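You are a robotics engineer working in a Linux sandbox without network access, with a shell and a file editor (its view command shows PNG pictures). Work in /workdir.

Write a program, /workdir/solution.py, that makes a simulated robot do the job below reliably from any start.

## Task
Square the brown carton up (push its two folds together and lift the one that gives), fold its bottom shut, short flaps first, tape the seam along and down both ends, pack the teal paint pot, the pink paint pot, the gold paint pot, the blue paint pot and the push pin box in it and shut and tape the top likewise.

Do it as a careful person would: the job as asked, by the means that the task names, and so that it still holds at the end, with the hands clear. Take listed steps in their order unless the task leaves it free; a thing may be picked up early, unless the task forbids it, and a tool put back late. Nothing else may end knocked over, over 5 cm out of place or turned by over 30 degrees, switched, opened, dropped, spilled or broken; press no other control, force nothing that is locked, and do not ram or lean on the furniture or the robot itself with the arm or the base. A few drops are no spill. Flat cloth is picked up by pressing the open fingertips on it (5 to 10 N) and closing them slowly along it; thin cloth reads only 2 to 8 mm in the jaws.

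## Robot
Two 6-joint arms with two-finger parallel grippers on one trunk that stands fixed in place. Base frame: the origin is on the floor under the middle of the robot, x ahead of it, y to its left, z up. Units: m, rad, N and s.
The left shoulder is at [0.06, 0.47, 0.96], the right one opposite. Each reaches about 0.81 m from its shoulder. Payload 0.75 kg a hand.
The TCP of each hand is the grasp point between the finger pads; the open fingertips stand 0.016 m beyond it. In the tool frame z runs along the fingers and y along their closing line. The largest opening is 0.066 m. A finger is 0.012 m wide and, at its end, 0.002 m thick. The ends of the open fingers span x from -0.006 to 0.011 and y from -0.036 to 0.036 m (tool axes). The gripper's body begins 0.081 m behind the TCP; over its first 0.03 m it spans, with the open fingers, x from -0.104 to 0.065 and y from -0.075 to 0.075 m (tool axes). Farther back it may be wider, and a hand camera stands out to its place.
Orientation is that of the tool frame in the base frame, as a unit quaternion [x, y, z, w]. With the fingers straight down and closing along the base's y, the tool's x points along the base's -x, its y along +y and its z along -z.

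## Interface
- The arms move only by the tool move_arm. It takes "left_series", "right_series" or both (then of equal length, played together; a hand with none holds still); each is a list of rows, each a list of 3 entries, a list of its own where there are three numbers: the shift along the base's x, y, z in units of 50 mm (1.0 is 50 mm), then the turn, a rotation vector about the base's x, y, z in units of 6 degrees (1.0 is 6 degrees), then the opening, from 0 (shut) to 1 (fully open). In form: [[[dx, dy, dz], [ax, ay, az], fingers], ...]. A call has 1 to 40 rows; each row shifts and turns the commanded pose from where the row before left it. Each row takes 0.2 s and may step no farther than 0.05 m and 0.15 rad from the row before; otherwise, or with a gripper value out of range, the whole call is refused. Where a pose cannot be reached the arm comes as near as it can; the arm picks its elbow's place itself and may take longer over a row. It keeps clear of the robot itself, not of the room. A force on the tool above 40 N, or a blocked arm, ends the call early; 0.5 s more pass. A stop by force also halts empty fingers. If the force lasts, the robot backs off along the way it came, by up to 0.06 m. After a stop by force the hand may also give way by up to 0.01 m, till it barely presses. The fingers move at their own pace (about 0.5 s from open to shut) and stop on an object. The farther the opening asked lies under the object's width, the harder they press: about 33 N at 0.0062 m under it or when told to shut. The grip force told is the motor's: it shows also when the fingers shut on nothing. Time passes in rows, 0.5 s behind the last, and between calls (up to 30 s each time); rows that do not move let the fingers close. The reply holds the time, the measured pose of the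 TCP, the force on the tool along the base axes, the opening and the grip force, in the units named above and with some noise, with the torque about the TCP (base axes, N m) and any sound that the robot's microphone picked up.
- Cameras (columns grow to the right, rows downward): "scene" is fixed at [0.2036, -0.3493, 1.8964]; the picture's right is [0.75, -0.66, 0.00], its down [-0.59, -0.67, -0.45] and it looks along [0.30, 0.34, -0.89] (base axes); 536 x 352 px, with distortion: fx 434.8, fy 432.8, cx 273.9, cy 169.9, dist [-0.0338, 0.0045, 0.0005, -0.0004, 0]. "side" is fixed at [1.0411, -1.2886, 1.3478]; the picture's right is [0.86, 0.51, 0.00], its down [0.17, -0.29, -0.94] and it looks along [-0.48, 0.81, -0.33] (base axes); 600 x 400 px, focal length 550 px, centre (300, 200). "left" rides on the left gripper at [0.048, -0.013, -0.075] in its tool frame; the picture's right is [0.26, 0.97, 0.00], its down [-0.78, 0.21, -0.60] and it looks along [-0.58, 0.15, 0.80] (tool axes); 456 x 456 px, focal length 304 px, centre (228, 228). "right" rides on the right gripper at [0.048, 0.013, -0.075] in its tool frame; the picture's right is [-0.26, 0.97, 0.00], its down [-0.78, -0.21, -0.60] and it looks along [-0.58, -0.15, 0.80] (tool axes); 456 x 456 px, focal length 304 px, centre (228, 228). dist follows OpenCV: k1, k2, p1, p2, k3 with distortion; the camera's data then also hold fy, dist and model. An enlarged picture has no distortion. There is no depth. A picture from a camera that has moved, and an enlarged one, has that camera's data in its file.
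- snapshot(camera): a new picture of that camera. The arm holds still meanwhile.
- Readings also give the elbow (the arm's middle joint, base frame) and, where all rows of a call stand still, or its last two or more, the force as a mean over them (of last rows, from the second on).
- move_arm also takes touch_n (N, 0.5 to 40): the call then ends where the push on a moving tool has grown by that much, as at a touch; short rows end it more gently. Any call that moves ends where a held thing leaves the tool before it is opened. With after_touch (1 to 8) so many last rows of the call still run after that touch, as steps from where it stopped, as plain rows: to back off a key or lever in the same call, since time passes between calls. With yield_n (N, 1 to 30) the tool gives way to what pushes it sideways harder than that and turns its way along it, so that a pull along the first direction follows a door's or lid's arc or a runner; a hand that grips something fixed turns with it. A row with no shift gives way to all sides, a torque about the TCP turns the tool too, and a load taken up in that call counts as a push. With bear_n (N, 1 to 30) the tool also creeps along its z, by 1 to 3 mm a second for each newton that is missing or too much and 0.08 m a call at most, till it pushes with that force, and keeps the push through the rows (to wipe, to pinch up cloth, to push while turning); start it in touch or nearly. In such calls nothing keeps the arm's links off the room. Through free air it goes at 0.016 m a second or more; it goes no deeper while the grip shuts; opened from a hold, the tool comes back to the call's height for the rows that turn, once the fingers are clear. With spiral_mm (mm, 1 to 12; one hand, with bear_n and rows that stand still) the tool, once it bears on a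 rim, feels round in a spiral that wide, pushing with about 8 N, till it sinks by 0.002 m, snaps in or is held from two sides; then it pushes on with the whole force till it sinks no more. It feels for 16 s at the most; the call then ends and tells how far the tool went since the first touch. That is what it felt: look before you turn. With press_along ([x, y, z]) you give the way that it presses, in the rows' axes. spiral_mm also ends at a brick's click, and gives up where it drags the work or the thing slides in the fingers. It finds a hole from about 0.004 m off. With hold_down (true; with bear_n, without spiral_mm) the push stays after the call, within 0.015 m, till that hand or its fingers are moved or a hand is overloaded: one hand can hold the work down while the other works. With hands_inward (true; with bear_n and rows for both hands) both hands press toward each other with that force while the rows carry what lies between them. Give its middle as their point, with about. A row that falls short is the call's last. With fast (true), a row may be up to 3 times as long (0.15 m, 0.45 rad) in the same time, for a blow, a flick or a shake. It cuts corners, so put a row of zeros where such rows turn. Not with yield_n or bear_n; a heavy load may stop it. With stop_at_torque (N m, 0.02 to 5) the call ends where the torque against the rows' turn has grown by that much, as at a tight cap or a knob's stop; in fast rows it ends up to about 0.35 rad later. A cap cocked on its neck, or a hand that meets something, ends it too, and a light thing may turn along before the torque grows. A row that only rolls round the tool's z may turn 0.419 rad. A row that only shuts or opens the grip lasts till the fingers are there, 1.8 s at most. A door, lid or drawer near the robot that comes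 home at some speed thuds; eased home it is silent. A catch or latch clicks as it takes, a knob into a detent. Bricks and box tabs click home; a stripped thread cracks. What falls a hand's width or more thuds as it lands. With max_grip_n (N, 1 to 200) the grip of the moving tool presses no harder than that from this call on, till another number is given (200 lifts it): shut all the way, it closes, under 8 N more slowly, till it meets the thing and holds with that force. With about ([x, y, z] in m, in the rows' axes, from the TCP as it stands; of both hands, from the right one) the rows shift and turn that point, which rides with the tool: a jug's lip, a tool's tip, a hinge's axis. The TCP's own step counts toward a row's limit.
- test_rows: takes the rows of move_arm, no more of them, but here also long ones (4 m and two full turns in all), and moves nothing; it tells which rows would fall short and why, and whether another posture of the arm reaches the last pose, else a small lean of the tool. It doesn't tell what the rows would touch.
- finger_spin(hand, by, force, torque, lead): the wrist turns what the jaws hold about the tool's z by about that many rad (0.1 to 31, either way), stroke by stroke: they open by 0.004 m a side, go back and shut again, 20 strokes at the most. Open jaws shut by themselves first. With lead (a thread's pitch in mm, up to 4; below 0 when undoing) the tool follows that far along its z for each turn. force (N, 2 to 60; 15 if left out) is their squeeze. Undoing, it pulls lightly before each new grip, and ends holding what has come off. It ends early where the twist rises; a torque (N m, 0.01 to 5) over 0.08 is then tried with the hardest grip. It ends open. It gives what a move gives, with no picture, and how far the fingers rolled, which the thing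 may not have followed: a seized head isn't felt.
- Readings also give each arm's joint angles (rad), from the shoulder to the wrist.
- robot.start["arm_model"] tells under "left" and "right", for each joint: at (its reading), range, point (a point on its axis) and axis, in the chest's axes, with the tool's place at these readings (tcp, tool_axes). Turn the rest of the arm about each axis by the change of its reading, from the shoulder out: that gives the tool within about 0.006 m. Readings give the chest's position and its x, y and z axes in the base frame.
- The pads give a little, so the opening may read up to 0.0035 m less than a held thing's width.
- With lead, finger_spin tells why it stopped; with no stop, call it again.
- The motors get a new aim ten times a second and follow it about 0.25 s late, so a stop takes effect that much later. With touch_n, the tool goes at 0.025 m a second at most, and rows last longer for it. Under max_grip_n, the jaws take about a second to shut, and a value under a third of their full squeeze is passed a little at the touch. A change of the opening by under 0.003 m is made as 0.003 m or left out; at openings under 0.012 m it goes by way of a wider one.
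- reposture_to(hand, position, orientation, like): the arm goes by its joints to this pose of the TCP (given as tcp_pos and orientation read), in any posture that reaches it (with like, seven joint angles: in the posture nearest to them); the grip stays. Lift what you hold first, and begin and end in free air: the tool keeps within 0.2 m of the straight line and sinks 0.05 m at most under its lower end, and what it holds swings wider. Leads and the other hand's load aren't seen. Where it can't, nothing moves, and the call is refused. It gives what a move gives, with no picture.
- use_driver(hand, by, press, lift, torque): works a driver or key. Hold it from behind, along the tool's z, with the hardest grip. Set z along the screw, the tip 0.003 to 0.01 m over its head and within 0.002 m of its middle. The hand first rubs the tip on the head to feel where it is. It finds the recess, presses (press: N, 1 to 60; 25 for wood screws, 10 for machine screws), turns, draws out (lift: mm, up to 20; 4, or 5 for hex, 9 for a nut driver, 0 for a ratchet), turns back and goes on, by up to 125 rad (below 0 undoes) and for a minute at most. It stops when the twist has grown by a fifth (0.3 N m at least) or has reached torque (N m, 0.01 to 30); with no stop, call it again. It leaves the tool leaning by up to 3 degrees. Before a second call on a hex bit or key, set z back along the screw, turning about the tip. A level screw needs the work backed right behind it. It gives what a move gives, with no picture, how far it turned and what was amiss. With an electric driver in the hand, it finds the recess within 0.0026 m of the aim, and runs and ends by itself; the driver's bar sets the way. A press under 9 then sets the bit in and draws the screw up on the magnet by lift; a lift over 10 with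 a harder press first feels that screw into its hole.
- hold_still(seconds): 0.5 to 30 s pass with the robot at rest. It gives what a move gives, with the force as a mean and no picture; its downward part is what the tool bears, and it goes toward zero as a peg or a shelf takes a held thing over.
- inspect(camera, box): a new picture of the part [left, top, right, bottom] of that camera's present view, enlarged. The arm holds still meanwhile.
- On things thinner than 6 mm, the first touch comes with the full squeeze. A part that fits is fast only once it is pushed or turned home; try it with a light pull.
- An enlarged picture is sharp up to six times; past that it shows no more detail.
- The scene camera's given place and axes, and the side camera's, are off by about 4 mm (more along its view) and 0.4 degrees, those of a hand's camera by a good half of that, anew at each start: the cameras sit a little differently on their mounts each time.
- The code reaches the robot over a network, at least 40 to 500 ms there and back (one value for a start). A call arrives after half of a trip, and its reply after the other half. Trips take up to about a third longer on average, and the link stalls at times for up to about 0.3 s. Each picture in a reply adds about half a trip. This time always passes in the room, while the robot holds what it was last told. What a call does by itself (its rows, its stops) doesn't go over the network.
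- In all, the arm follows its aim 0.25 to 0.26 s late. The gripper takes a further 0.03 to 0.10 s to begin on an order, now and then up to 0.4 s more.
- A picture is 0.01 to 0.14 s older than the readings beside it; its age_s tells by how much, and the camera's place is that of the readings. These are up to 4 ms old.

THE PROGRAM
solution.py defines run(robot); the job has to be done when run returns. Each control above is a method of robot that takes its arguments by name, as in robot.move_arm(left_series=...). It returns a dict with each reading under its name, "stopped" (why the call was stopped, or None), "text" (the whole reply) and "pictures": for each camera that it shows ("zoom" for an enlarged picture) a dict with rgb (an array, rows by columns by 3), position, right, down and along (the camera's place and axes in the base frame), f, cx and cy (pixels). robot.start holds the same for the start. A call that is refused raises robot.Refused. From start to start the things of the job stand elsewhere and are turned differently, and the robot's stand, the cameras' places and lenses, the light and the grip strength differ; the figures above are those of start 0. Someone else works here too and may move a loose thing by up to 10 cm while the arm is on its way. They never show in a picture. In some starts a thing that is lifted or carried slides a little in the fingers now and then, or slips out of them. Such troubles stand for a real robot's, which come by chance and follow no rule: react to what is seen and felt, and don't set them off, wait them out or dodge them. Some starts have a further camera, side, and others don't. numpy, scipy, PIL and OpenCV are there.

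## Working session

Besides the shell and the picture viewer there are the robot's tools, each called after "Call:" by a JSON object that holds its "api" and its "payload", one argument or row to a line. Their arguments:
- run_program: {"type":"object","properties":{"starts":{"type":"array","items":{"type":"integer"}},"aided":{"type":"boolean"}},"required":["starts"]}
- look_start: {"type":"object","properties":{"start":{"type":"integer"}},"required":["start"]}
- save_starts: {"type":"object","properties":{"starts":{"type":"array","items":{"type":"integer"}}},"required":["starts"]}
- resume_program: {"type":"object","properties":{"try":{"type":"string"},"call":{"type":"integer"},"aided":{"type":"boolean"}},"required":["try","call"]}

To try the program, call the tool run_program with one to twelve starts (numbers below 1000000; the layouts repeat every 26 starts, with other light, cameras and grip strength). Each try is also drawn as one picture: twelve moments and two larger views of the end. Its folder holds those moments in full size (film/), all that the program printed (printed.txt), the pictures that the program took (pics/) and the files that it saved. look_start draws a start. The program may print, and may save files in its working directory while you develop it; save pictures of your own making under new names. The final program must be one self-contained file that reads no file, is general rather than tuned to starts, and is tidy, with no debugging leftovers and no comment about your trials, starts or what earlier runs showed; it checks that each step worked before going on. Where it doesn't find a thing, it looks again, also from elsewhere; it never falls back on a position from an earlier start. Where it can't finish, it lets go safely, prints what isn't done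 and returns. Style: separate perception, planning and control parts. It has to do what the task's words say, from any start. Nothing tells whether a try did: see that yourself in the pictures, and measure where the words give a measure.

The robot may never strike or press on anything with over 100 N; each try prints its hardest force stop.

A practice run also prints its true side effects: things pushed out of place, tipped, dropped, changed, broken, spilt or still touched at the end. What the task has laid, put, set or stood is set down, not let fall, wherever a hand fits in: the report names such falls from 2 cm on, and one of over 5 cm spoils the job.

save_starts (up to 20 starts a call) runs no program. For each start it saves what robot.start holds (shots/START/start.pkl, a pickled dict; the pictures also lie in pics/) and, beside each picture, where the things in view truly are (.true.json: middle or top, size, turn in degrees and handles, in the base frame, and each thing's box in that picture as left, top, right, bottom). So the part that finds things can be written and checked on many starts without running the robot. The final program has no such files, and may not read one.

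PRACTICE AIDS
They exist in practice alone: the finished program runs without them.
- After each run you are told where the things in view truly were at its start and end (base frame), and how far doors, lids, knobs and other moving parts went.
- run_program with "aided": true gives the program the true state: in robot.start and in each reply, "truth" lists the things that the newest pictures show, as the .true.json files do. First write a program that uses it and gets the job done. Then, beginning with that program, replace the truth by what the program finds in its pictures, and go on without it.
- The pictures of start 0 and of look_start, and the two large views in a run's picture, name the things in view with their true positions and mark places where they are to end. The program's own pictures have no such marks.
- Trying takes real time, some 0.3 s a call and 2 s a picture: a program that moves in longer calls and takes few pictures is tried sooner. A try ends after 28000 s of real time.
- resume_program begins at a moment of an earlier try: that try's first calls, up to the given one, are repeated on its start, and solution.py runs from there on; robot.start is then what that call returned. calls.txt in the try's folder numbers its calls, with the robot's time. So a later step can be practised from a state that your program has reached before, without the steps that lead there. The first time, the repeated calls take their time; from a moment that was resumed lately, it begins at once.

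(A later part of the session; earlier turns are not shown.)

```bash
cd /workdir && cat src/j_job.py
```

```text
# ======================================================================================
# Control: the steps of the job
# ======================================================================================

CLAMP = 10.0
RELEASE_OPENING = 0.061
ALL_FLAPS = {(wall, end): 0.06 for wall in WALLS for end in (BOTTOM, TOP)}
BOTTOM_FLAPS = [(wall, BOTTOM) for wall in WALLS]


class Job(Handler):

    def __init__(self, robot):
        super().__init__(robot)
        self.gun_place, self.gun_left, self.gun_seen, self.taped = None, None, None, set()

    def make_room(self):
        start = self.carton.wall_frame("front")
        gap = start.gap_to(flat_carton(*FLAT_PLACE, self.world.table).wall_frame("front"))
        swept = [cuboid((-0.105, -0.01, -0.124), (0.255, 0.1, 0.124), frame=start.moved(gap * share)) for share in (0.1, 0.4, 0.7, 1)]
        self.clear_space(WORK_SPACE + swept)

    def lay_straight(self):
        """Slides the flat carton to where both hands get at its folds."""
        goal = flat_carton(*FLAT_PLACE, self.world.table)

        def slide():
            ways = self.approach(CARTON, lambda: self.plan_both(
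                lambda hand: sliding_ways(self.carton, goal, hand), 0, ["table"], [CARTON]), 0)
            self.rig.follow({arm: way[:1] for arm, way in ways.items()})
            self.rig.press({arm: -UP * 6 for arm in ways})
            self.rig.follow({arm: way[1:-1] for arm, way in ways.items()}, 0.008)
            self.rig.press({arm: NO_PUSH for arm in ways})
            self.rig.follow({arm: way[-1:] for arm, way in ways.items()})
            self.world.put(goal)
            self.look_again(CARTON, *self.arms)

        self.persist("laying the carton straight", lambda: self.carton.is_near(goal.pose, 0.02, rad(4)), slide)

    def open_out(self):
        """Pushes the two folds together and lifts the one that gives."""
        slants = itertools.cycle(np.radians((39, 34, 42)))

        def squeeze():
            self.lay_straight()
            slant = next(slants)
            ways = self.approach(CARTON, lambda: self.plan_both(
                lambda hand: [(0, fold_way(self.carton, hand, slant))], FOLD_OPENING, ["table"], [CARTON], EITHER_ROLL[:1]), FOLD_OPENING)
            flat, across = self.carton, self.carton.wall_frame("front").R[:, 0]
            self.rig.follow({arm: way[:1] for arm, way in ways.items()}, 0.012)
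            self.rig.follow({arm: way[1:2] for arm, way in ways.items()}, 0.004, pushes={arm: -UP * 2 for arm in ways})
            self.rig.press({self.left: -UP * 7})
            went = level(self.rig.bear({self.right: -across * 5 - UP * 2})[self.right])
            self.rig.press({self.left: across * 9 - UP * 7, self.right: -across * 9 - UP})
            ways[self.right] = [pose.shifted(went) for pose in ways[self.right]]
            for reached, corner in enumerate(SQUARING[1:], 2):
                force = np.interp(corner, (rad(16), rad(42)), (15, 3))
                self.rig.follow({arm: [way[reached]] for arm, way in ways.items()}, 0.005,
                                pushes={self.left: across * force - UP * 7, self.right: -across * force})
                if rad(20) < corner < rad(50) and not -0.016 < self.rig.spread() < 0.007:
                    break
            self.rig.wait(2)
            self.rig.follow({arm: way[reached:0:-1][:5] for arm, way in ways.items()}, pushes={arm: NO_PUSH for arm in ways})
            self.rig.follow({self.left: [self.left.target.shifted(UP * 0.03 - across * 0.03)],
                             self.right: [self.right.target.shifted(UP * 0.01 + across * 0.05)]})
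            self.world.put(flat.changed(corner=rad(32)))
            self.look_again(CARTON, *self.arms, corner=0.15, or_else=[flat])

        self.persist("opening the carton out", lambda: self.carton.corner > rad(22), squeeze, 5)

    def stand_up(self):
        """Lifts the carton by its upper bottom flap and stands it on its open top."""
        def lift():
            self.park(self.left)
            pinch, lifted, over, landing, end, clear = self.approach(CARTON, lambda: {
                self.right: self.plan(self.right, raising_ways(self.carton), RAISE_OPENING, without=[CARTON])}, RAISE_OPENING)[self.right]
            lying = self.carton
            self.rig.follow({self.right: [pinch]})
            self.right.opening = 0
            self.rig.follow({self.right: [pinch, lifted]}, 0.03)
            self.rig.wait(3)
            self.rig.follow({self.right: [over]})
            self.rig.follow({self.right: [landing, end]}, 0.006)
            self.rig.grip({self.right: PINCH_OPENING})
            self.rig.follow({self.right: [clear]})
            self.world.put(standing_carton(*STAND_PLACE, self.world.table, HUNG_CORNER))
            self.look_again(CARTON, self.right, corner=0.2, flaps=ALL_FLAPS, or_else=[lying])

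        self.persist("standing the carton up", lambda: self.carton.pose.R[2, 2] > 0.9, lift)

    def steer(self, walls, place, bends=()):
        """Takes the carton by two opposite upright flaps, bends it to some corner angles and carries it to a place."""
        def plan():
            cartons = carried(self.carton, place, bends)
            return self.plan_both(lambda hand: steering_ways(cartons, wall_for(cartons[-1], walls, hand)), PINCH_OPENING, without=[CARTON])

        ways = self.approach(CARTON, plan, PINCH_OPENING, corner=0.05, flaps=ALL_FLAPS)
        self.rig.follow({arm: way[:1] for arm, way in ways.items()})
        self.rig.grip({arm: 0 for arm in ways})
        self.rig.follow({arm: way[1:-1] for arm, way in ways.items()}, 0.012, 0.06)
        self.rig.grip({arm: PINCH_OPENING for arm in ways})
        self.rig.follow({arm: way[-1:] for arm, way in ways.items()})
        pinched = [(wall, self.carton.upper_end) for wall in walls]
        self.world.put(carried(self.carton, place, bends)[-1].changed(flaps={flap: 0.6 * self.carton.flaps[flap] for flap in pinched}))
        self.look_again(CARTON, *self.arms, corner=0.12, flaps={**ALL_FLAPS, **dict.fromkeys(pinched, 0.12)})

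    def clamp(self, paths):
        """Clamps the carton between the hands and leads it through the first row of states from `paths()` that they can follow."""
        def plan():
            for states[:] in paths():
                with contextlib.suppress(NoWay):
                    return self.plan_both(lambda hand: clamping_ways(states, wall_for(states[0], LONG_WALLS, hand)), FULL_OPENING, without=[CARTON])
            raise NoWay("the hands cannot get at the carton's walls")

        def squeeze(carton, down=0):
            return {arm: carton.wall_frame(wall_for(states[0], LONG_WALLS, arm.hand)).R[:, 1] * CLAMP - UP * down for arm in self.arms}

        states = []
        ways = self.approach(CARTON, plan, FULL_OPENING, corner=0.02)
        self.rig.follow({arm: way[:1] for arm, way in ways.items()}, 0.008)
        self.rig.follow({arm: way[1:2] for arm, way in ways.items()}, 0.002, pushes=squeeze(states[0]))
        for i, carton in enumerate(states[1:], 2):
            self.rig.follow({arm: [way[i]] for arm, way in ways.items()}, 0.01, 0.07, squeeze(carton, 2 * (carton is states[-1])))
            if self.rig.spread() < -0.02:
                raise Trouble("the carton is no longer between the hands")
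        self.rig.press({arm: NO_PUSH for arm in ways})
        self.rig.follow({arm: way[-1:] for arm, way in ways.items()})
        self.world.put(states[-1])
        self.look_again(CARTON, *self.arms, corner=0.03, flaps={(wall, self.carton.upper_end): 0.1 for wall in WALLS})

    def bring_to(self, place, within=0.015):
        """Brings the carton to a place (x, y, yaw), unless it is there: by its upper long flaps while these stand up."""
        def there():
            pose = self.carton.pose
            return np.linalg.norm(pose.p[:2] - place[:2]) < within and abs(wrap(2 * (pose.yaw - place[2]))) / 2 < within * 5

        def move():
            if max(self.upper_flaps(LONG_WALLS)) < COVERING:
                self.steer(LONG_WALLS, place)
            else:
                self.clamp(lambda: (slid_to(self.carton.slid(0, 0, skew), place) for skew in np.radians((0, 6, 12, 18, 26))))

        self.persist("moving the carton", there, move)

    def bend_square(self):
        """Bends the standing carton past square, so that it keeps its shape, by a pair of flaps that stand up."""
        def bend():
            walls = SHORT_WALLS if max(self.upper_flaps(SHORT_WALLS)) < rad(45) else LONG_WALLS
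            self.steer(walls, FOLD_PLACE, np.radians((151 if self.carton.corner < np.pi / 2 else 70, 90)))

        self.persist("bending the carton square", lambda: abs(self.carton.corner - np.pi / 2) < rad(8), bend)

    def square_up(self):
        self.make_room()
        self.open_out()
        self.stand_up()
        self.bend_square()

    # Folding

    def push_flaps(self, ways, pushes, steps):
        """Drives hands through some steps of their ways, each pushing along its own row of directions."""
        for i in steps:
            lag = self.rig.drive({arm: ways[arm][i] for arm in pushes}, {arm: pushes[arm][i] for arm in pushes}, 12)
            if lag > 0.009:
                raise Trouble("the flaps jam")

    def let_spring(self, ways, farthest):
        """Takes the hands back along their ways, and sees how far the flaps, which were bent so far, have sprung back."""
        self.rig.press({arm: NO_PUSH for arm in ways})
        count = min(map(len, ways.values())) * 2 // 3
        self.rig.follow({arm: way[::-1][:count] + [way[-count].shifted(UP * 0.07)] for arm, way in ways.items()})
        end = self.carton.upper_end
        self.world.put(self.carton.changed(flaps={(wall, end): sprung_back(angle) for wall, angle in farthest.items()}))
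        self.look_again(CARTON, *self.arms, corner=0.03, flaps={(wall, end): 0.25 for wall in WALLS})

    def fold_pair(self, walls, farthest, opening=0):
        """Pushes two opposite upper flaps at once, inward or outward as far as an angle."""
        moving = [(wall, self.carton.upper_end) for wall in walls]
        angles = folding_angles(self.carton, walls, farthest)
        ways = self.approach(CARTON, lambda: self.plan_both(
            lambda hand: folding_ways(self.carton, wall_for(self.carton, walls, hand), angles, opening), opening, walls, moving),
            opening, corner=0.03, flaps={flap: 0.1 for flap in moving})
        self.rig.follow({arm: way[:1] for arm, way in ways.items()}, 0.012)
        pushes = {arm: folding_pushes(self.carton, wall_for(self.carton, walls, arm.hand), angles, 0.2) for arm in ways}
        self.push_flaps(ways, pushes, range(1, len(angles)))
        self.let_spring(ways, {wall: farthest for wall in walls})

    def press_shut(self, arm, bracing=None):
        """Pushes the long flap on a hand's side shut and holds it. Gives that way. The other hand may brace the carton."""
        wall, other = wall_for(self.carton, LONG_WALLS, arm.hand), self.rig.other(arm)
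        flap, angles = (wall, self.carton.upper_end), folding_angles(self.carton, [wall], np.pi / 2)
        way = self.approach(CARTON, lambda: {arm: self.plan(
            arm, folding_ways(self.carton, wall, angles), 0, WALLS, [(each, flap[1]) for each in SHORT_WALLS + (wall,)], other.balls)},
            0, flaps={flap: 0.2})[arm]
        self.rig.follow({arm: way[:1]}, 0.012)
        pushes = {arm: folding_pushes(self.carton, wall, angles, 0.6)}
        if bracing is not None:
            pushes[other] = [bracing] * len(way)
        self.push_flaps({arm: way, other: [other.target] * len(way)}, pushes, range(1, len(way)))
        self.rig.press({**dict.fromkeys(pushes, NO_PUSH), arm: -UP * 12}, 6)
        self.world.put(self.carton.changed(flaps={flap: np.pi / 2}))
        return way

    def fold_long_flaps(self):
        """The left hand rolls one long flap over while the right holds the short ones down, and then shuts the other."""
        end, left, right = self.carton.upper_end, self.left, self.right
        first, second = (wall_for(self.carton, LONG_WALLS, hand) for hand in HANDS)
        moving = [(wall, end) for wall in SHORT_WALLS + (first,)]

        def plan():
            angles = np.linspace(self.carton.flaps[first, end], ROLLED, 7)
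            return self.plan_both(lambda hand: rolling_ways(self.carton, first, angles) if hand == "left"
                                  else holding_ways(self.carton, second, len(angles)), (ROLL_OPENING, FULL_OPENING), SHORT_WALLS, moving)

        ways = self.approach(CARTON, plan, (ROLL_OPENING, FULL_OPENING), corner=0.03, flaps={(wall, end): 0.1 for wall in WALLS})
        self.rig.follow({left: ways[left][:1]}, 0.012)
        self.rig.grip({left: 0})
        self.rig.drive({right: ways[right][0]}, {right: -UP}, 8)
        self.rig.follow({left: ways[left][1:-1]}, 0.006)
        self.rig.follow({right: ways[right][-1:]}, pushes={right: NO_PUSH})
        self.world.put(self.carton.changed(flaps={**dict.fromkeys(moving, rad(88)), (first, end): ROLLED}))
        shutting = self.press_shut(right, self.carton.wall_frame(first).R[:, 1])
        self.rig.grip({left: ROLL_OPENING / 2})
        self.rig.follow({left: ways[left][-1:]})
        self.world.put(self.carton.changed(flaps={(first, end): sprung_back(ROLLED)}))
        return {right: shutting}

    def fold_shut(self):
        """Folds the upper flaps, the short ones first. Over the packed things these cannot be bent as far.

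        While the carton can still shear, the pads start them off: on the slippery backs of the fingers it would collapse.
        """
        def short_flaps():
            self.bend_square()
            self.bring_to(FOLD_PLACE)
            if not self.taped and min(self.upper_flaps(SHORT_WALLS)) < rad(25):
                self.fold_pair(SHORT_WALLS, rad(60), PINCH_OPENING)
            self.fold_pair(SHORT_WALLS, rad(128 if self.world.packed else 142))

        def long_flaps():
            self.bring_to(WORK_PLACE)
            angles = dict(zip(self.arms, self.upper_flaps(wall_for(self.carton, LONG_WALLS, hand) for hand in HANDS)))
            ways = self.fold_long_flaps() if max(angles.values()) < COVERING else {}
            for arm in sorted(set(self.arms) - set(ways), key=angles.get, reverse=True):
                ways[arm] = self.press_shut(arm)
            self.let_spring(ways, dict.fromkeys(LONG_WALLS, np.pi / 2))

        self.clear_space(WORK_SPACE)
        self.persist("folding the short flaps", lambda: min(self.upper_flaps(SHORT_WALLS)) > rad(64)
                     or max(self.upper_flaps(LONG_WALLS)) > COVERING, short_flaps)
        self.persist("folding the long flaps", lambda: min(self.upper_flaps(LONG_WALLS)) > FOLDED, long_flaps)

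    def turn_over(self):
        """Rolls the carton over in the air and sets it down on its bottom."""
        def paths():
            for skew, sense in itertools.product(np.radians((6, 12, 0, 18)), (1, -1)):
                yield overturned(self.carton.slid(0, 0, skew), self.world.table, sense)
< truncated lines 261-290 >
...:
            for lean, roll in grips:
                with contextlib.suppress(NoWay):
                    return {arm: self.plan(arm, grasp_ways(self.world[name], lean), FULL_OPENING, ["table"], [name], rolls=(roll,))}
            raise NoWay(f"the {name} cannot be taken as it has to be")

        def lower():
            return {arm: self.plan(arm, packing_ways(self.carton, name, arm.hold), RELEASE_OPENING, ["table"], BOTTOM_FLAPS, least=0.001, rolls=AS_GIVEN)}

        try:
            grip, = self.approach(name, pick, FULL_OPENING)[arm]
        except NoWay:
            return self.shift_item(name, WORK_SPACE + self.world[name].boxes())
        self.take(arm, name, grip)
        self.rig.follow({arm: [grip.shifted(UP * 0.06)]})
        arm.check_hold()
        self.travel(arm, lower()[arm][0])
        self.look_at_load(arm)
        down, = self.approach(CARTON, lower, 0, flaps={(wall, TOP): 0.04 for wall in WALLS})[arm]
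        above = arm.target
        try:
            self.rig.follow({arm: [above.moved(above.gap_to(down) * 0.7)]})
            self.rig.settle(arm)
            self.rig.follow({arm: [down]}, 0.008, pushes={arm: -UP * 1.5})
            if arm.pose.p[2] - down.p[2] > 0.012:
                raise Trouble(f"the {name} does not reach the carton's floor")
            self.release(arm, RELEASE_OPENING, self.carton.floor.p[2])
        finally:
            self.rig.follow({arm: [above]}, pushes={arm: NO_PUSH})
        self.look_inside(arm, name)

    def nudge(self, name):
        pot = self.world[name]
        arm = self.left if pot.pose.p[1] < self.carton.pose.p[1] else self.right
        self.park(self.rig.other(arm))
        start, end, above = self.approach(CARTON, lambda: {arm: self.plan(
            arm, nudging_ways(self.carton, self.world[name]), 0, ["table", name], BOTTOM_FLAPS, least=0)}, 0)[arm]
        try:
            self.rig.follow({arm: [start]})
            self.rig.settle(arm)
            self.rig.grip({arm: FULL_OPENING})
            self.rig.follow({arm: [end]}, 0.005, pushes={arm: unit(end.p - start.p)})
        finally:
            arm.opening = 0.04
            self.rig.follow({arm: [start, above]}, pushes={arm: NO_PUSH})
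        along = self.carton.floor.inverse()(self.world[name].pose.p)[0]
        self.world.put(self.world[name].slid(*self.carton.floor.R[:2, 0] * (math.copysign(POT_CORNER, along) - along), 0))
        self.look_inside(arm, name)

    def open_wide(self):
        """Sees to it that the carton stands at its place for packing, with its long flaps bent outward."""
        self.bring_to(PACK_PLACE, 0.03)
        self.persist("bending the long flaps outward", lambda: max(self.upper_flaps(LONG_WALLS)) < rad(-14),
                     lambda: self.fold_pair(LONG_WALLS, rad(-47)))

    def pack(self):
        def put_in():
            self.open_wide()
            self.put_in(name)

        for name in ITEMS:
            self.persist(f"packing the {name}", lambda: self.carton.holds(self.world[name]), put_in, 5)
            self.world.packed.add(name)
            if name in POTS:
                self.persist(f"pushing the {name} into its corner", lambda: abs(self.carton.floor.inverse()(
                    self.world[name].pose.p)[0]) > POT_CORNER - 0.009, lambda: self.nudge(name))

    # Taping

    def take_gun(self):
        """Grips the gun's handle lightly, so that the gun swings nose down as it is raised, and then firmly."""
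        arm = self.right
        way = self.approach(GUN, lambda: {arm: self.plan(
            arm, raising_gun_ways(self.world[GUN]), GUN_OPENING, ["table"], [GUN], rolls=AS_GIVEN)}, GUN_OPENING)[arm]
        lying = self.world[GUN].pose
        if self.gun_place is None or self.gun_left is not None and np.linalg.norm(lying.p - self.gun_left) > 0.025:
            self.gun_place = lying
        self.gun_left = None
        self.rig.follow({arm: [way[0].shifted(UP * 0.009)]}, 0.012)
        for opening in (0.038, 0.03, 0.03):
            self.rig.grip({arm: opening})
            self.rig.touch_down(arm)
            self.rig.grip({arm: 0}, 30)
            if arm.width < DEEP_GRIP:
                break
        if not (fits_in(GUN, arm.width) and arm.width < DEEP_GRIP):
            raise Trouble("the fingers did not shut deep round the gun's handle")
        way = [pose.shifted(UP * (arm.pose.p[2] - way[0].p[2])) for pose in way]
        self.rig.grip({arm: 0}, 10)
        self.rig.follow({arm: way[1:-1]}, 0.012, pushes={arm: UP * 2})
        self.rig.grip({arm: 0})
        arm.take_up(GUN, GUN_HOLD)
        self.rig.follow({arm: way[-1:]}, 0.012, pushes={arm: NO_PUSH})
        self.gun_seen = GUN_HOLD
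        self.track_gun(0.004)

    def track_gun(self, sliding=0.0007):
        """Follows how the gun rocks and swivels in the right hand's fingers, with that hand's own camera."""
        arm = self.right
        arm.check_hold()
        fits = swivelled_fits([self.rig.hand_view(arm)], Thing(GUN, arm.pose @ self.gun_seen), arm.pose, [], sliding, 0.06, 0.07)
        gun, fit = max(fits, key=lambda fitted: fitted[1].matched)
        if fit.matched <= max(fits[0][1].matched + 5, 25):
            gun, fit = fits[0]
        if fit.matched > 15:
            seen = arm.pose.inverse() @ gun.pose
            arm.take_up(GUN, seen @ self.gun_seen.inverse() @ arm.hold)
            self.gun_seen = seen

    def look_at_gun(self, *views):
        """Measures the held gun from outside, with the scene camera and in some further views, which allows for the arm's errors."""
        arm = self.right
        arm.check_hold()
        gun = Thing(GUN, arm.pose @ arm.hold)
        views = [view for view in views if view] + [self.rig.scene_view(gun.pose((0.03, 0, 0)), 0.22)]
        gun, fit = max(swivelled_fits(views, gun, arm.pose, self.around(), 0.007, 0.08, 0.06), key=lambda fitted: fitted[1].matched)
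        if fit.matched > 40:
            arm.take_up(GUN, arm.pose.inverse() @ gun.pose)

    def watch_gun(self, place):
        """Keeps up with the gun at a place of the seam. From the near edge on, the hand's camera has the laid tape behind it."""
        if place < Seam.FLAT:
            self.track_gun()
        else:
            self.look_at_gun()

    def put_back(self, arm):
        """Sets the gun's nose down where it lay and lets it swing flat."""
        if arm.held != GUN:
            return super().put_back(arm)

        def plan():
            way = best_way(self.room(arm, touching=["table"]).carrying(NO_LOAD), lowering_gun_ways(self.gun_place, arm.hold), arm.goal, rolls=AS_GIVEN)
            if way is None:
                raise Trouble("the gun cannot be put back")
            return way

        self.look_at_gun()
        self.travel(arm, plan()[0])
        self.look_at_gun()
        way = plan()
        self.travel(arm, way[0])
        self.rig.follow({arm: way[1:2]}, 0.008)
        arm.check_hold()
        arm.unload()
        self.rig.grip({arm: 0}, 10)
        self.rig.follow({arm: way[2:-1]}, 0.012)
        self.rig.grip({arm: GUN_OPENING})
        self.rig.follow({arm: way[-1:]})
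        self.world.put(Thing(GUN, self.gun_place))
        self.gun_left = self.look_again(GUN, arm).pose.p

    def gun_balls(self, seam, places):
        """The balls that the right arm and the gun fill at some places of the seam."""
        arm = self.right
        q = arm.linkage.joints([seam.gun_at(place) @ arm.hold.inverse() for place in places])
        if not attainable(q):
            raise Trouble("the gun cannot be led along the seam")
        middles, radii = arm.linkage.balls(q, arm.width, arm.load)
        return middles.reshape(-1, 3), np.tile(radii, len(q))

    def lead_gun(self, seam, place, off, step, push=NO_PUSH):
        self.rig.follow({self.right: [seam.gun_at(place, off) @ self.right.hold.inverse()]}, step, pushes={self.right: push})

    def hover(self, seam, places):
        """Lifts the roller and leads it by some places, just clear of the carton, while the gun springs back or sinks."""
        for place in (places[0], *places):
            self.lead_gun(seam, place, 0.008, 0.006)
            self.watch_gun(place)

    def roll_tape(self, seam, start, end):
        """Presses the roller on a face of the carton and draws it along, step by step from where it is found to be.

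        What the cameras miss of the gun's hold is corrected by where the face lies. A roller that has
        strayed from the seam is lifted and set on it again.
        """
        arm, pull, aside, place = self.right, 1.0, 0.0, start
        (origin, outward, onward), across = seam.at(start), seam.frame.R[:, 1]
        self.lead_gun(seam, start, 0, 0.003, seam.push(start))
        pressed = arm.pose.p
        for _ in range(int((end - start) / 0.008) + 6):
            self.watch_gun(place)
            gone = arm.pose(arm.contact) - origin
            arm.take_up(GUN, arm.hold.shifted(-outward @ arm.pose.R * (gone @ outward)))
            if (pressed - arm.pose.p) @ outward > 0.03:
                raise Trouble("the carton gives way under the roller")
            if abs(gone @ across) > 0.006:
                self.lead_gun(seam, place, 0.014, 0.006)
                self.lead_gun(seam, place, 0, 0.003, seam.push(start))
                continue
            place = max(place, start + gone @ onward)
            if place > end - 0.004:
                return
            self.lead_gun(seam, min(place + 0.016, end), 0, 0.008, onward * pull + across * aside + seam.push(start))
            pull = np.clip(pull + 0.4 * arm.missing(onward)[1], 0, 6)
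            aside = np.clip(aside + 0.4 * arm.missing(across)[1], -2.5, 2.5)
        raise Trouble("the gun sticks")

    def look_along(self, seam):
        """Measures the hanging gun with the left hand's camera, which looks along the seam."""
        roll = self.right.pose(self.right.hold((0.07, 0, 0)))
        view = self.glance(self.left, roll, 0.3, 0.15, leaning(seam.frame.R[:, 0], rad(65)))
        self.track_gun()
        if view is not None:
            view.wobble = 0.015
        self.look_at_gun(view)

    def tape_stroke(self):
        """Holds the flaps shut with the left hand and draws the tape up the far end, along the seam and down the near end."""
        left, right, end = self.left, self.right, self.carton.upper_end
        flaps = [(wall, end) for wall in WALLS]
        seam = Seam(self.carton)
        self.travel(right, seam.gun_at(Seam.START, 0.045).shifted(UP * 0.02) @ right.hold.inverse())
        self.look_along(seam)
        astride = self.approach(CARTON, lambda: {left: self.plan(
            left, astride_ways(Seam(self.carton)), FULL_OPENING, WALLS, flaps, self.gun_balls(Seam(self.carton), (Seam.START, -0.12, Seam.CAUGHT)))},
            FULL_OPENING, flaps={(wall, end): 0.1 for wall in LONG_WALLS})[left]
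        if min(self.upper_flaps(LONG_WALLS)) < FOLDED - rad(3) or np.linalg.norm(Seam(self.carton).frame.p - seam.frame.p) > 0.015:
            raise Trouble("the carton does not stand ready for taping")
        self.rig.follow({left: astride}, 0.008, pushes={left: -UP * 8})
        self.rig.press({left: -UP * HOLD_DOWN})
        self.world.put(self.carton.changed(flaps=dict.fromkeys(flaps, np.pi / 2)))
        self.glimpse(CARTON, left, corner=0.02)
        seam = Seam(self.carton)
        self.hover(seam, [Seam.START - 0.008])
        self.roll_tape(seam, Seam.START, -Seam.WALL - 0.006)
        self.hover(seam, np.linspace(-Seam.WALL, Seam.LANDING, 6))
        self.roll_tape(seam, Seam.LANDING, Seam.CAUGHT)

        self.rig.press({left: NO_PUSH})
        self.rig.follow({left: [backed(left.target, 0.04)]})
        self.look_along(seam)
        way = self.plan(left, side_hold_ways(seam), 0, WALLS, flaps, self.gun_balls(seam, (*np.linspace(Seam.CAUGHT, Seam.TIP, 5), Seam.FLAT, Seam.END)))
        self.travel(left, way[0], 0)
        self.rig.follow({left: way[1:]}, 0.008)
        self.rig.press({left: -UP * HOLD_DOWN})
        self.glimpse(CARTON, left)
        seam = Seam(self.carton)
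        self.hover(seam, [Seam.CAUGHT])
        self.roll_tape(seam, Seam.CAUGHT, Seam.TIP)
        self.hover(seam, [*np.linspace(Seam.TIP, Seam.FLAT, 5), Seam.FLAT + Seam.BEND / 2, Seam.DOWN])
        self.roll_tape(seam, Seam.DOWN, Seam.END)
        self.lead_gun(seam, Seam.END, 0.012, 0.004)
        self.rig.follow({right: [pose @ right.hold.inverse() for pose in seam.parting()]}, 0.012)
        self.rig.press({left: NO_PUSH})
        self.rig.follow({left: way[:1]})

    def tape_holds(self, arm):
        """Looks with a hand's camera at whether the tape lies along its half of the seam and down that end."""
        frame, side = Seam(self.carton).frame, -1 if arm is self.left else 1
        points = frame([(side * x, 0, 0) for x in np.arange(0, 0.1, 0.01)] + [(side * Seam.FLAT, 0, -z) for z in np.arange(0.015, 0.036, 0.004)])
        shown = tape_shown(self.rig.scene_view(frame.p, 0.2), points, frame.R[:, 1]) & (frame.p[2] - points[:, 2] < 0.005)
        for seed in range(3):
            view = self.glance(arm, frame((side * 0.09, 0, -0.02)), 0.3, 0.1 + 0.1 * seed, leaning(-side * frame.R[:, 0], rad(50)), seed)
            if view is not None:
                shown |= tape_shown(view, points, frame.R[:, 1])
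            if shown.all():
                break
        return shown.all()

    def tape(self):
        """Tapes the upper seam and puts the gun back."""
        end = self.carton.upper_end

        def attempt():
            self.fold_shut()
            self.bring_to(WORK_PLACE, 0.025)
            self.persist("taking the gun", lambda: self.right.held == GUN, self.take_gun, 4)
            self.tape_stroke()
            self.put_back(self.right)
            self.park()
            self.look_again(CARTON, flaps={(wall, end): 0.1 for wall in LONG_WALLS})
            for arm in self.arms:
                if min(self.upper_flaps(LONG_WALLS)) < rad(80) or not self.tape_holds(arm):
                    raise Trouble("the tape does not lie all along the seam and down both ends")
                self.park(arm)
            self.taped.add(end)

        self.persist("taping the seam", lambda: end in self.taped, attempt)

    def tidy_up(self):
        """Sees to it that the gun lies where it was found, and takes the hands away."""
        def replace():
            self.take_gun()
            self.put_back(self.right)

        self.persist("putting the gun back", lambda: self.world[GUN].is_near(self.gun_place, 0.038, rad(24)), replace)
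        self.park()

    def steps(self):
        return [("finding the things", self.survey), ("squaring the carton up", self.square_up),
                ("folding the bottom shut", self.fold_shut), ("taping the bottom", self.tape),
                ("turning the carton over", self.turn_over), ("packing", self.pack),
                ("folding the top shut", self.fold_shut), ("taping the top", self.tape), ("tidying up", self.tidy_up)]
```

```bash
cd /workdir && sed -n 255,295p src/j_job.py; cat src/k_run.py; cat src/f_steps.py
```

```text
    def turn_over(self):
        """Rolls the carton over in the air and sets it down on its bottom."""
        def paths():
            for skew, sense in itertools.product(np.radians((6, 12, 0, 18)), (1, -1)):
                yield overturned(self.carton.slid(0, 0, skew), self.world.table, sense)

        def roll_over():
            self.bring_to(WORK_PLACE, 0.05)
            self.clamp(paths)

        self.clear_space(WORK_SPACE)
        self.persist("turning the carton over", lambda: self.carton.upper_end == TOP, roll_over)

    # Packing

    def packing_room(self, arm, opening, *touching):
        return self.room(arm, opening, ("table",) + touching, BOTTOM_FLAPS)

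    def packing_grips(self, arm, name):
        """The leans and rolls of the tool with which a thing goes into the carton easily, best first."""
        thing, options = self.world[name], []
        for lean, roll in itertools.product(np.radians((14, 20) if name == PINS else (26, 32)), EITHER_ROLL):
            hold = (grasp(thing, lean, thing.pose.yaw + np.pi / 2) @ roll).inverse() @ thing.pose
            room = self.packing_room(arm, RELEASE_OPENING, name).carrying(filling(thing.changed(hold).boxes()))
            options += [(score, lean, roll) for score, _ in ranked_ways(room, packing_ways(self.carton, name, hold), None, 0.002, AS_GIVEN, 1)]
        if not options:
            raise Trouble(f"there is no room for the {name}")
        return [option[1:] for option in sorted(options, key=lambda option: -option[0])]

    def put_in(self, name):
        arm = self.arm_for(name)
        self.park(self.rig.other(arm))
        grips = self.packing_grips(arm, name)

        def pick():
            for lean, roll in grips:
                with contextlib.suppress(NoWay):
                    return {arm: self.plan(arm, grasp_ways(self.world[name], lean), FULL_OPENING, ["table"], [name], rolls=(roll,))}
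            raise NoWay(f"the {name} cannot be taken as it has to be")



def run(robot):
    job = Job(robot)
    steps = job.steps()
    try:
        while steps:
            steps[0][1]()
            print("done:", steps.pop(0)[0])
    except Exception as trouble:
        print(f"stopped, as {trouble}. Not done: {', '.join(what for what, _ in steps)}")
        try:
            job.back_off()
        except Trouble as further:
            print(f"the hands could not be cleared: {further}")


# ======================================================================================
# Planning: the hands' ways for each step
# ======================================================================================

FLAT_PLACE = (0.445, 0.10, rad(-96))        # x, y and yaw of the carton while it is squared,
STAND_PLACE = (0.42, -0.02, rad(-90))       # while it is stood up,
FOLD_PLACE = (0.405, -0.02, rad(-58))       # while its short flaps are folded,
WORK_PLACE = (0.422, -0.052, rad(-32))      # while it is shut and taped,
PACK_PLACE = (0.39, 0.0, 0.0)               # and while it is packed
WORK_SPACE = [cuboid((0.2, -0.21, 0), (0.62, 0.27, 1)), cuboid((0.38, -0.275, 0), (0.52, 0.34, 1)),
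              cuboid((0.2, -0.31, 0), (0.39, 0, 1)), drum(*WORK_PLACE[:2], 0.2, 0, 1)]
SQUARING = np.radians([2, 8, 16, 28, 42, 56, 70, 86])
HUNG_CORNER = rad(35)
ROLLED = rad(58)
COVERING = rad(25)                  # a long flap at this angle keeps the short ones down
FOLDED = rad(41)                    # and at this one it lies under a finger that comes down beside the seam
FOLD_OPENING, RAISE_OPENING, PINCH_OPENING, ROLL_OPENING = 0.046, 0.056, 0.04, 0.03


def leaning(toward, angle):
    """The way down, leant toward a level direction."""
    return -UP * math.cos(angle) + toward * math.sin(angle)


def fingertips(point, axes):
    """The tool's pose with the middle of its fingertips at a point."""
    return Pose(point - axes[:, 2] * FINGERTIP, axes)


def backed(pose, by):
    return pose.shifted(-pose.R[:, 2] * by)


def pokes(leans=(0, 15, 30)):
    """Orientations of the tool for pressing down with shut fingers, each with its cost."""
    for lean in leans:
        for azimuth, roll in itertools.product(degrees(0, 360, 45) if lean else (0,), degrees(0, 180, 45)):
            yield lean / 60, tool_axes(leaning(heading(azimuth), rad(lean)), heading(roll))


def grasp(thing, lean, azimuth):
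    """The tool's pose at the sides of a pot or the pin box, with the fingers leant toward an azimuth."""
    height = 0.029 if thing.name == PINS else 0.034
    return Pose(thing.pose.p + UP * height, tool_axes(leaning(heading(azimuth), lean), heading(azimuth + np.pi / 2)))


def grasp_ways(thing, lean):
    for azimuth in thing.pose.yaw + (np.radians((-90, 90)) if thing.name == PINS else degrees(0, 360, 15)):
        grip = grasp(thing, lean, azimuth)
        yield 0, [backed(grip, 0.075), grip]


def free_spots(thing, hand, obstacles, keep_clear):
    """Places on the table, nearest first, where a thing is out of the way and can be taken from straight above."""
    spots = level_grid((0.33, -0.62), (0.62, 0.62), thing.pose.p[2], 0.025).reshape(-1, 3)
    middles = spots + UP * 0.02
    reach = np.linalg.norm((spots - SHOULDER[hand])[:, :2], axis=1)
    spots = spots[(reach < 0.56) & (Boxes(obstacles).distance(middles).min(1) > 0.075)
                  & (Boxes(keep_clear).distance(middles).min(1) > 0.05)]
    return spots[np.linalg.norm(spots - thing.pose.p, axis=1).argsort()]


def shifting_ways(thing, grip, spots, obstacles):
    """Ways to carry a thing from where it is gripped to one of some spots: just clear of the table where they are free."""
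    lines = thing.pose.p + UP * 0.02 + (spots - thing.pose.p) * np.linspace(0.2, 1, 12)[:, None, None]
    free = Boxes(obstacles).distance(lines).min((0, 2)) > 0.04
    for lift, chosen in ((0.009, spots[free][:25]), (0.048, spots[:10])):
        for spot, angle in itertools.product(chosen, np.radians((0, -35, 35, -70, 70))):
            end = grip.turned(UP * angle, thing.pose.p).shifted(spot - thing.pose.p)
            cost = np.linalg.norm(spot - thing.pose.p) * 4 + abs(angle) / 4 + lift * 30
            yield cost, [grip.shifted(UP * lift), end.shifted(UP * lift), end, backed(end, 0.06)]


def setting_ways(spots, hold):
    """Ways to set a held thing down on one of some spots."""
    for (rank, spot), yaw in itertools.product(enumerate(spots), degrees(0, 360, 30)):
        down = Pose.on_level(*spot, yaw) @ hold.inverse()
        yield rank / 12, [down.shifted(UP * 0.06), down, backed(down, 0.06)]


def sliding_ways(carton, goal, hand):
    """Ways to press on the flat carton and to take it along to its goal."""
    start = carton.wall_frame("front")
    spot = vec(-0.055 if hand == "left" else 0.2, BOARD, 0)
    gap = start.gap_to(goal.wall_frame("front"))
    for cost, axes in pokes():
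        poses = [fingertips(start.moved(gap * share)(spot), axes) for share in np.linspace(0, 1, 5)]
        yield cost, [poses[0].shifted(UP * 0.1)] + poses + [poses[-1].shifted(UP * 0.05)]


def fold_way(carton, hand, slant):
    """A hand's way at its fold of the flat carton: above it, beside it, then against it at each angle of SQUARING."""
    front = carton.wall_frame("front")
    across, foot = front.R[:, 0], front.p - UP * BOARD
    inward, poses = across if hand == "left" else -across, []
    for corner in SQUARING:
        if hand == "left":
            tilt, fold = max(rad(11), corner - rad(38)), foot - across * (HALF_LENGTH + BOARD * math.sin(corner))
        else:
            tilt, fold = slant, foot + across * (HALF_LENGTH + 0.151 * math.cos(corner) + BOARD * math.sin(corner))
            fold = fold + UP * max(0.151 * math.sin(corner) - 0.008, 0)
        tip = fold - inward * 0.006 * math.cos(tilt) + UP * 0.006 * math.sin(tilt)
        poses.append(fingertips(tip, tool_axes(leaning(inward, tilt), np.cross(UP, inward))))
    beside = poses[0].shifted(-inward * 0.008)
    return [beside.shifted(UP * 0.09), beside] + poses


def raising_ways(carton):
    """Ways to pinch the lying carton's upper bottom flap, to let the carton hang level and to stand it up."""
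    flap = carton.flap_frame("back", BOTTOM, 0)
    hung = standing_carton(*STAND_PLACE, carton.wall_frame("front").p[2] - BOARD, HUNG_CORNER).flap_frame("back", BOTTOM, 0)
    for pitch, yaw in itertools.product((38, 42, 46, 50), (20, 28, 36)):
        grip = Pose((0.03, 0, 0.054), turn_about(1, -rad(yaw)) @ tool_axes(-UP, EY))
        pinch = (flap @ grip).turned(flap.R[:, 0] * rad(pitch))
        end, inward = hung @ grip, hung.R[:, 1]
        lift = UP * 0.17 + level(end.p - pinch.p) * 0.4
        yield pitch / 30 + yaw / 150, [backed(pinch, 0.05), pinch, (flap @ grip).shifted(lift),
                                       end.shifted(UP * 0.05 + inward * 0.035), end.shifted(UP * 0.016 + inward * 0.035), end, backed(end, 0.07)]


def slid_to(carton, place):
    """The carton's states as it is slid to a place (x, y, yaw)."""
    shift, angle = level(vec(*place) - carton.pose.p), wrap(2 * (place[2] - carton.pose.yaw)) / 2
    return [carton.slid(*(shift * share)[:2], angle * share) for share in np.linspace(0, 1, int(abs(angle) / 0.2) + 2)]


def carried(carton, place, bends):
    """The carton's states as it is lifted, bent to some corner angles, carried to a place (x, y, yaw) and set down."""
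    states = [carton] + [carton.changed(corner=corner) for corner in bends]
    states += slid_to(states[-1], place)[1:]
    return [carton] + [state.changed(state.pose.shifted(UP * 0.012)) for state in states] + states[-1:]


def wall_for(carton, walls, hand):
    """Of two opposite walls, the one on a hand's side."""
    return max(walls, key=lambda wall: carton.wall_frame(wall).p[1] * SHOULDER[hand][1])


def steering_ways(cartons, wall):
    """Ways to pinch a wall's upper flap, to hold it upright and to lead the carton through a row of states."""
    end = cartons[0].upper_end
    for lean, aside in itertools.product((0, 12, -12, 24, -24), (0, -0.04, 0.04) if wall in LONG_WALLS else (0,)):
        grip = Pose((aside, 0, end * 0.057), turn_about(1, rad(lean)) @ tool_axes(-UP * end, EY))
        poses = [carton.flap_frame(wall, end, 0) @ grip for carton in cartons]
        pinch = Pose(cartons[0].flap_frame(wall, end)((aside, 0, end * 0.063)) - UP * 0.006, poses[0].R)
        yield abs(lean) / 50 + abs(aside) * 5, [pinch.shifted(UP * 0.07), pinch] + poses + [poses[-1].shifted(UP * 0.055)]


def folding_angles(carton, walls, farthest):
    """The angles through which some upper flaps are pushed, from well before they are met."""
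    side = np.sign(farthest)
    first = side * (min(side * carton.flaps[wall, carton.upper_end] for wall in walls) - rad(22))
    return np.linspace(first, farthest, int(abs(farthest - first) / 0.21) + 2)


def folding_ways(carton, wall, angles, opening=0):
    """Ways for the fingertips to push an upper flap through some angles, inward or outward; they begin above it.

    Open fingers go astride the flap, so that a pad pushes it.
    """
    end, side = carton.upper_end, np.sign(angles[-1] - angles[0])
    leans = (26, 12, 40) if side > 0 else (12, 0)
    levers = np.interp(angles, np.radians((0, 45, 90, 140)), (0.063, 0.06, 0.052, 0.042)) - 0.1 * opening
    along, inward = carton.flap_frame(wall, end, 0).R.T[:2]
    flaps = [carton.flap_frame(wall, end, angle) for angle in angles]
    for lean, skew, roll in itertools.product(leans, (0, -8, 8, -16, 16, -28, 28), [np.pi / 2] if opening else degrees(0, 180, 22.5)):
        poses = []
        for angle, flap, lever in zip(angles, flaps, levers):
            fingers = unit(leaning(inward, min(rad(lean), rad(156) - angle)) + along * math.tan(rad(skew)))
            axes = tool_axes(fingers, along) @ turn_about(2, roll)
            stand_off = BOARD / 2 + np.abs(flap.R[:, 1] @ axes) @ (0.006, 0.002, 0)
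            ahead = axes[:, 1] * math.copysign(opening / 2, axes[:, 1] @ inward)
            poses.append(fingertips(flap((0, -side * stand_off, end * lever)) + ahead, axes))
        yield abs(lean - leans[0]) / 60 + abs(skew) / 70, [poses[0].shifted(UP * 0.06)] + poses


def folding_pushes(carton, wall, angles, down):
    """The ways to push on a flap at each angle: across it, and so much toward its hinge, which keeps the carton down."""
    end, side = carton.upper_end, np.sign(angles[-1] - angles[0])
    return [carton.flap_frame(wall, end, angle).R @ (0, side, -down * end * max(math.cos(angle), 0)) for angle in angles]


def rolling_ways(carton, wall, angles):
    """Ways for the left hand to pinch an upper long flap by its near end, to roll it through some angles and to leave it."""
    end, upright = carton.upper_end, carton.wall_frame(wall)
    near = np.sign(upright.R[:, 0] @ (SHOULDER["left"] - upright.p))
    for lean in (70, 65, 75, 60):
        fingers = -vec(near * math.sin(rad(lean)), 0, end * math.cos(rad(lean)))
        poses = [carton.flap_frame(wall, end, angle) @ Pose((near * 0.086, 0, end * 0.052), tool_axes(fingers, EY)) for angle in angles]
        yield abs(lean - 70) / 40, [backed(poses[0], 0.055)] + poses + [backed(poses[-1], 0.05)]


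def holding_ways(carton, wall, steps):
    """Ways for open fingers to hold both short flaps down near a long wall for so many steps, and to leave them."""
    along, inward = carton.wall_frame(wall).R.T[:2]
    point = carton.pose.p - inward * 0.027 + UP * (SHORT_HINGE - 0.010)
    for lean, roll in itertools.product((0, -5, 5, -10), (0, -7, 7, -14, 14)):
        down = fingertips(point, tool_axes(leaning(inward, rad(lean)), along) @ turn_about(2, rad(roll)))
        yield abs(lean) / 40 + abs(roll) / 25, [backed(down, 0.075)] + [down] * steps + [backed(down, 0.075)]


def overturned(carton, table, sense):
    """The carton's states as it is slid straight, lifted, rolled over about the line through its long walls and set down."""
    straight = carton.slid(*(STAND_PLACE[:2] - carton.pose.p[:2]), wrap(2 * (PACK_PLACE[2] - carton.pose.yaw)) / 2).pose
    raised = Pose((*STAND_PLACE[:2], table + 0.185), straight.R)
    rolling = [raised.turned(raised.R[:, 1] * sense * angle) for angle in degrees(0, 181, 20)]
    down = Pose(upright_carton(*PACK_PLACE, table).pose.p, rolling[-1].R)
    return [carton.changed(pose) for pose in [carton.pose, straight] + rolling + [down.shifted(UP * 0.025), down]]


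def clamping_ways(cartons, wall):
    """Ways for the open fingertips to bear on a long wall through a row of states. Leant much, they would not lift it."""
    lifted = cartons[0].upper_end != cartons[-1].upper_end
    for sliding, landing, aside in itertools.product(np.radians((12, 24, 36)), np.radians((12, 16)[:1 + lifted]), (0, 0.012, -0.012, 0.024, -0.024)):
        poses = []
        for carton in cartons:
            frame = carton.wall_frame(wall)
            lean = frame.R[2, 2] * (sliding if not (lifted and poses) else landing if frame.R[2, 2] < 0 else rad(8))
            tip = frame((aside, -BOARD - 0.006 * abs(math.sin(lean)), -0.01))
            poses.append(fingertips(tip, frame.R @ turn_about(0, -lean) @ tool_axes(EY, EX)))
        yield (sliding + 2 * landing) / 3 + 12 * abs(aside), [backed(poses[0], 0.035), backed(poses[0], 0.008)] + poses + [backed(poses[-1], 0.035)]


POT_CORNER = 0.074                  # how far from the carton's middle the pots are to stand, along its length


def entries(pose):
    """Poses above the open carton from which the tool may go straight to a pose within."""
    for slant in (0, 0.5, 1):
        way = UP + level(pose.R[:, 2] / pose.R[2, 2]) * slant
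        yield pose.shifted(way * 0.19)


def packing_ways(carton, name, hold):
    """Ways to lower a held thing into the carton: a pot toward a corner, the pin box into the middle."""
    if name == PINS:
        places = itertools.product((0,), (0, 0.012, -0.012, 0.024, -0.024), degrees(0, 360, 12))
    else:
        turns = np.radians((22, -22, 30, -30, 38, -38)) - math.atan2(hold.R[1, 1], hold.R[1, 0])
        places = itertools.product((0.036, -0.036, 0.041, -0.041), (0.033, -0.033), np.r_[turns, turns + np.pi])
    for (along, across, yaw), tilt in itertools.product(places, (0, 6, -6)):
        foot = carton.floor @ Pose.on_level(along, across, 0.025 * math.sin(rad(abs(tilt))), yaw)
        down = foot @ hold.inverse()
        down = down.turned(down.R[:, 1] * rad(tilt), foot.p)
        for above in entries(down):
            yield abs(tilt) / 6, [above, down]


def nudging_ways(carton, pot):
    """Ways for the shut fingers to go down beside a packed pot and, opening there, to push it on into its corner."""
    floor = carton.floor
    along = floor.inverse()(pot.pose.p)[0]
    outward = floor.R[:, 0] * np.sign(along)
    for lean, side in itertools.product(degrees(12, 37, 4), (1, -1)):
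        grip = grasp(pot, lean, floor.yaw + side * np.pi / 2).shifted(-outward * abs(along))
        start, end = grip.shifted(outward * min(abs(along) - 0.043, 0)), grip.shifted(outward * (POT_CORNER - 0.064))
        for above in entries(start):
            yield 0, [above, start, end, above]


GUN_GRIP, GUN_NOSE, GUN_CENTRE = vec(-0.052, -0.018, -0.014), vec(0.148, -0.018, -GUN_MIDDLE), vec(0.025, -0.01, 0)
GUN_TILT, GUN_OPENING, GUN_WEIGHT = rad(42), 0.054, 4.0
DEEP_GRIP = 0.021                   # a wider grip on the handle is a shallow one, in which the gun swivels
GUN_HOLD = Pose(GUN_GRIP - (0.003, 0, 0.005), turn_about(1, -GUN_TILT) @ np.diag([1, -1, -1])).inverse()
HOLD_DOWN = 17.0


def on_its_nose(pose, angle):
    """The pose of the lying gun with its handle raised."""
    return pose.turned(pose.R[:, 1] * angle, pose(GUN_NOSE))


def raising_gun_ways(gun):
    """Ways to take the gun's handle from above and to raise it in an arc, the hand keeping its orientation."""
    for lean, pitch, yaw in itertools.product((0, 2, -2, 4, -4), (0, 6), (0, 3, -3, 6, -6, 9, -9)):
        gripped = gun.pose.turned(UP * rad(yaw), gun.pose(GUN_GRIP))
        axes = gripped.R @ turn(np.radians((lean, pitch, 0))) @ np.diag([1, -1, -1])
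        arc = [Pose(on_its_nose(gripped, angle)(GUN_GRIP), axes) for angle in np.linspace(0, GUN_TILT + rad(pitch), 8)]
        yield abs(lean) / 4 + pitch / 15 + abs(yaw) / 12, [arc[0].shifted(UP * 0.11)] + arc + [arc[-1].shifted(UP * 0.06)]


def lowering_gun_ways(place, hold):
    """The other way round, for the gun as it lies in the hand."""
    tool = hold.inverse()
    tilt, grip = math.asin(tool.R[0, 2]), vec(tool.p[0] - 0.004, tool.p[1], GUN_GRIP[2])
    for yaw, pitch in itertools.product((0, 3, -3, 6, -6, 10, -10, 15, -15), (0, 6)):
        lying, angle = place.turned(UP * rad(yaw)), tilt + rad(pitch)
        landing = on_its_nose(lying, angle) @ tool
        arc = [Pose(on_its_nose(lying, part)(grip), landing.R) for part in np.linspace(angle, rad(2), 8)[1:]]
        yield abs(yaw) / 15 + pitch / 15, [landing.shifted(UP * 0.07), landing] + arc + [arc[-1].shifted(UP * 0.11)]


class Seam:
    """The roller's way over the shut carton. A place on it is the length rolled from the middle toward the near end."""

    FLAT = HALF_LENGTH + BOARD
    BEND = ROLLER_RADIUS * np.pi / 2
    WALL = FLAT + BEND
    START, LANDING, CAUGHT, TIP, DOWN, END = -WALL - 0.055, 0.024 - FLAT, -0.05, FLAT - 0.015, WALL + 0.007, WALL + 0.048

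    def __init__(self, carton):
        yaw = WORK_PLACE[2] + wrap(2 * (carton.pose.yaw - WORK_PLACE[2])) / 2
        self.frame = Pose.on_level(*carton.pose.p + UP * (LONG_HINGE + BOARD / 2), yaw)

    def at(self, place):
        """The roller's middle, the way out of the carton and the way onward."""
        far, beyond = -np.sign(place), abs(place) - self.FLAT
        angle = far * np.clip(beyond / ROLLER_RADIUS, 0, np.pi / 2)
        outward, onward = vec(math.sin(angle), 0, math.cos(angle)), vec(-math.cos(angle), 0, math.sin(angle))
        touch = vec(far * min(abs(place), self.FLAT), 0, -max(beyond - self.BEND, 0))
        return self.frame(touch + outward * ROLLER_RADIUS), self.frame.R @ outward, self.frame.R @ onward

    def push(self, place):
        """The roller's push on the carton. It is lighter on the near end, where it pries the gun in the fingers."""
        return self.at(place)[1] * (-7.5 if place < self.FLAT else -5.0)

    def gun_at(self, place, off=0.0, pitch=None):
        """The gun's pose, so far off the carton. It hangs nose down as far as the near edge, where it is tipped back."""
        if pitch is None:
            pitch = rad(np.interp(place, (-0.12, self.TIP, self.FLAT), (0, -8, -66)))
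        middle, outward, _ = self.at(place)
        axes = self.frame.R @ turn_about(1, pitch) @ np.array([(0, 1, 0), (0, 0, -1), (-1, 0, 0)])
        return Pose(middle + outward * off - axes @ ROLLER, axes)

    def parting(self):
        """The gun's poses as it is tipped up and drawn away from the end of the tape, till that parts."""
        return [self.gun_at(self.END, 0.008 + 0.115 * share, rad(-66 + 45 * share)).shifted(UP * 0.05 * share)
                for share in np.linspace(0.125, 1, 8)]


def astride_ways(seam):
    """Ways for the open fingers to press both long flaps shut near the near end."""
    along, across, _ = seam.frame.R.T
    for lean, spot in itertools.product((25, 32, 18), (0.055, 0.065, 0.075)):
        down = fingertips(seam.frame((-spot, 0, 0)), tool_axes(leaning(along, rad(lean)), across))
        yield abs(lean - 25) / 40 + spot * 15, [down.shifted(UP * 0.075), down]


def side_hold_ways(seam):
    """Ways for the shut fingers to hold the carton down beside the tape."""
    along, across, _ = seam.frame.R.T
    for lean, skew, roll in itertools.product((40, 48, 32), (25, 0, 45), degrees(0, 180, 30)):
        toward = along * math.sin(rad(skew)) - across * math.cos(rad(skew))
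        down = fingertips(seam.frame((0, 0.06, 0.002)), tool_axes(leaning(toward, rad(lean)), along) @ turn_about(2, roll))
        yield abs(lean - 40) / 40 + abs(skew - 25) / 80, [down.shifted(UP * 0.05), down]
```

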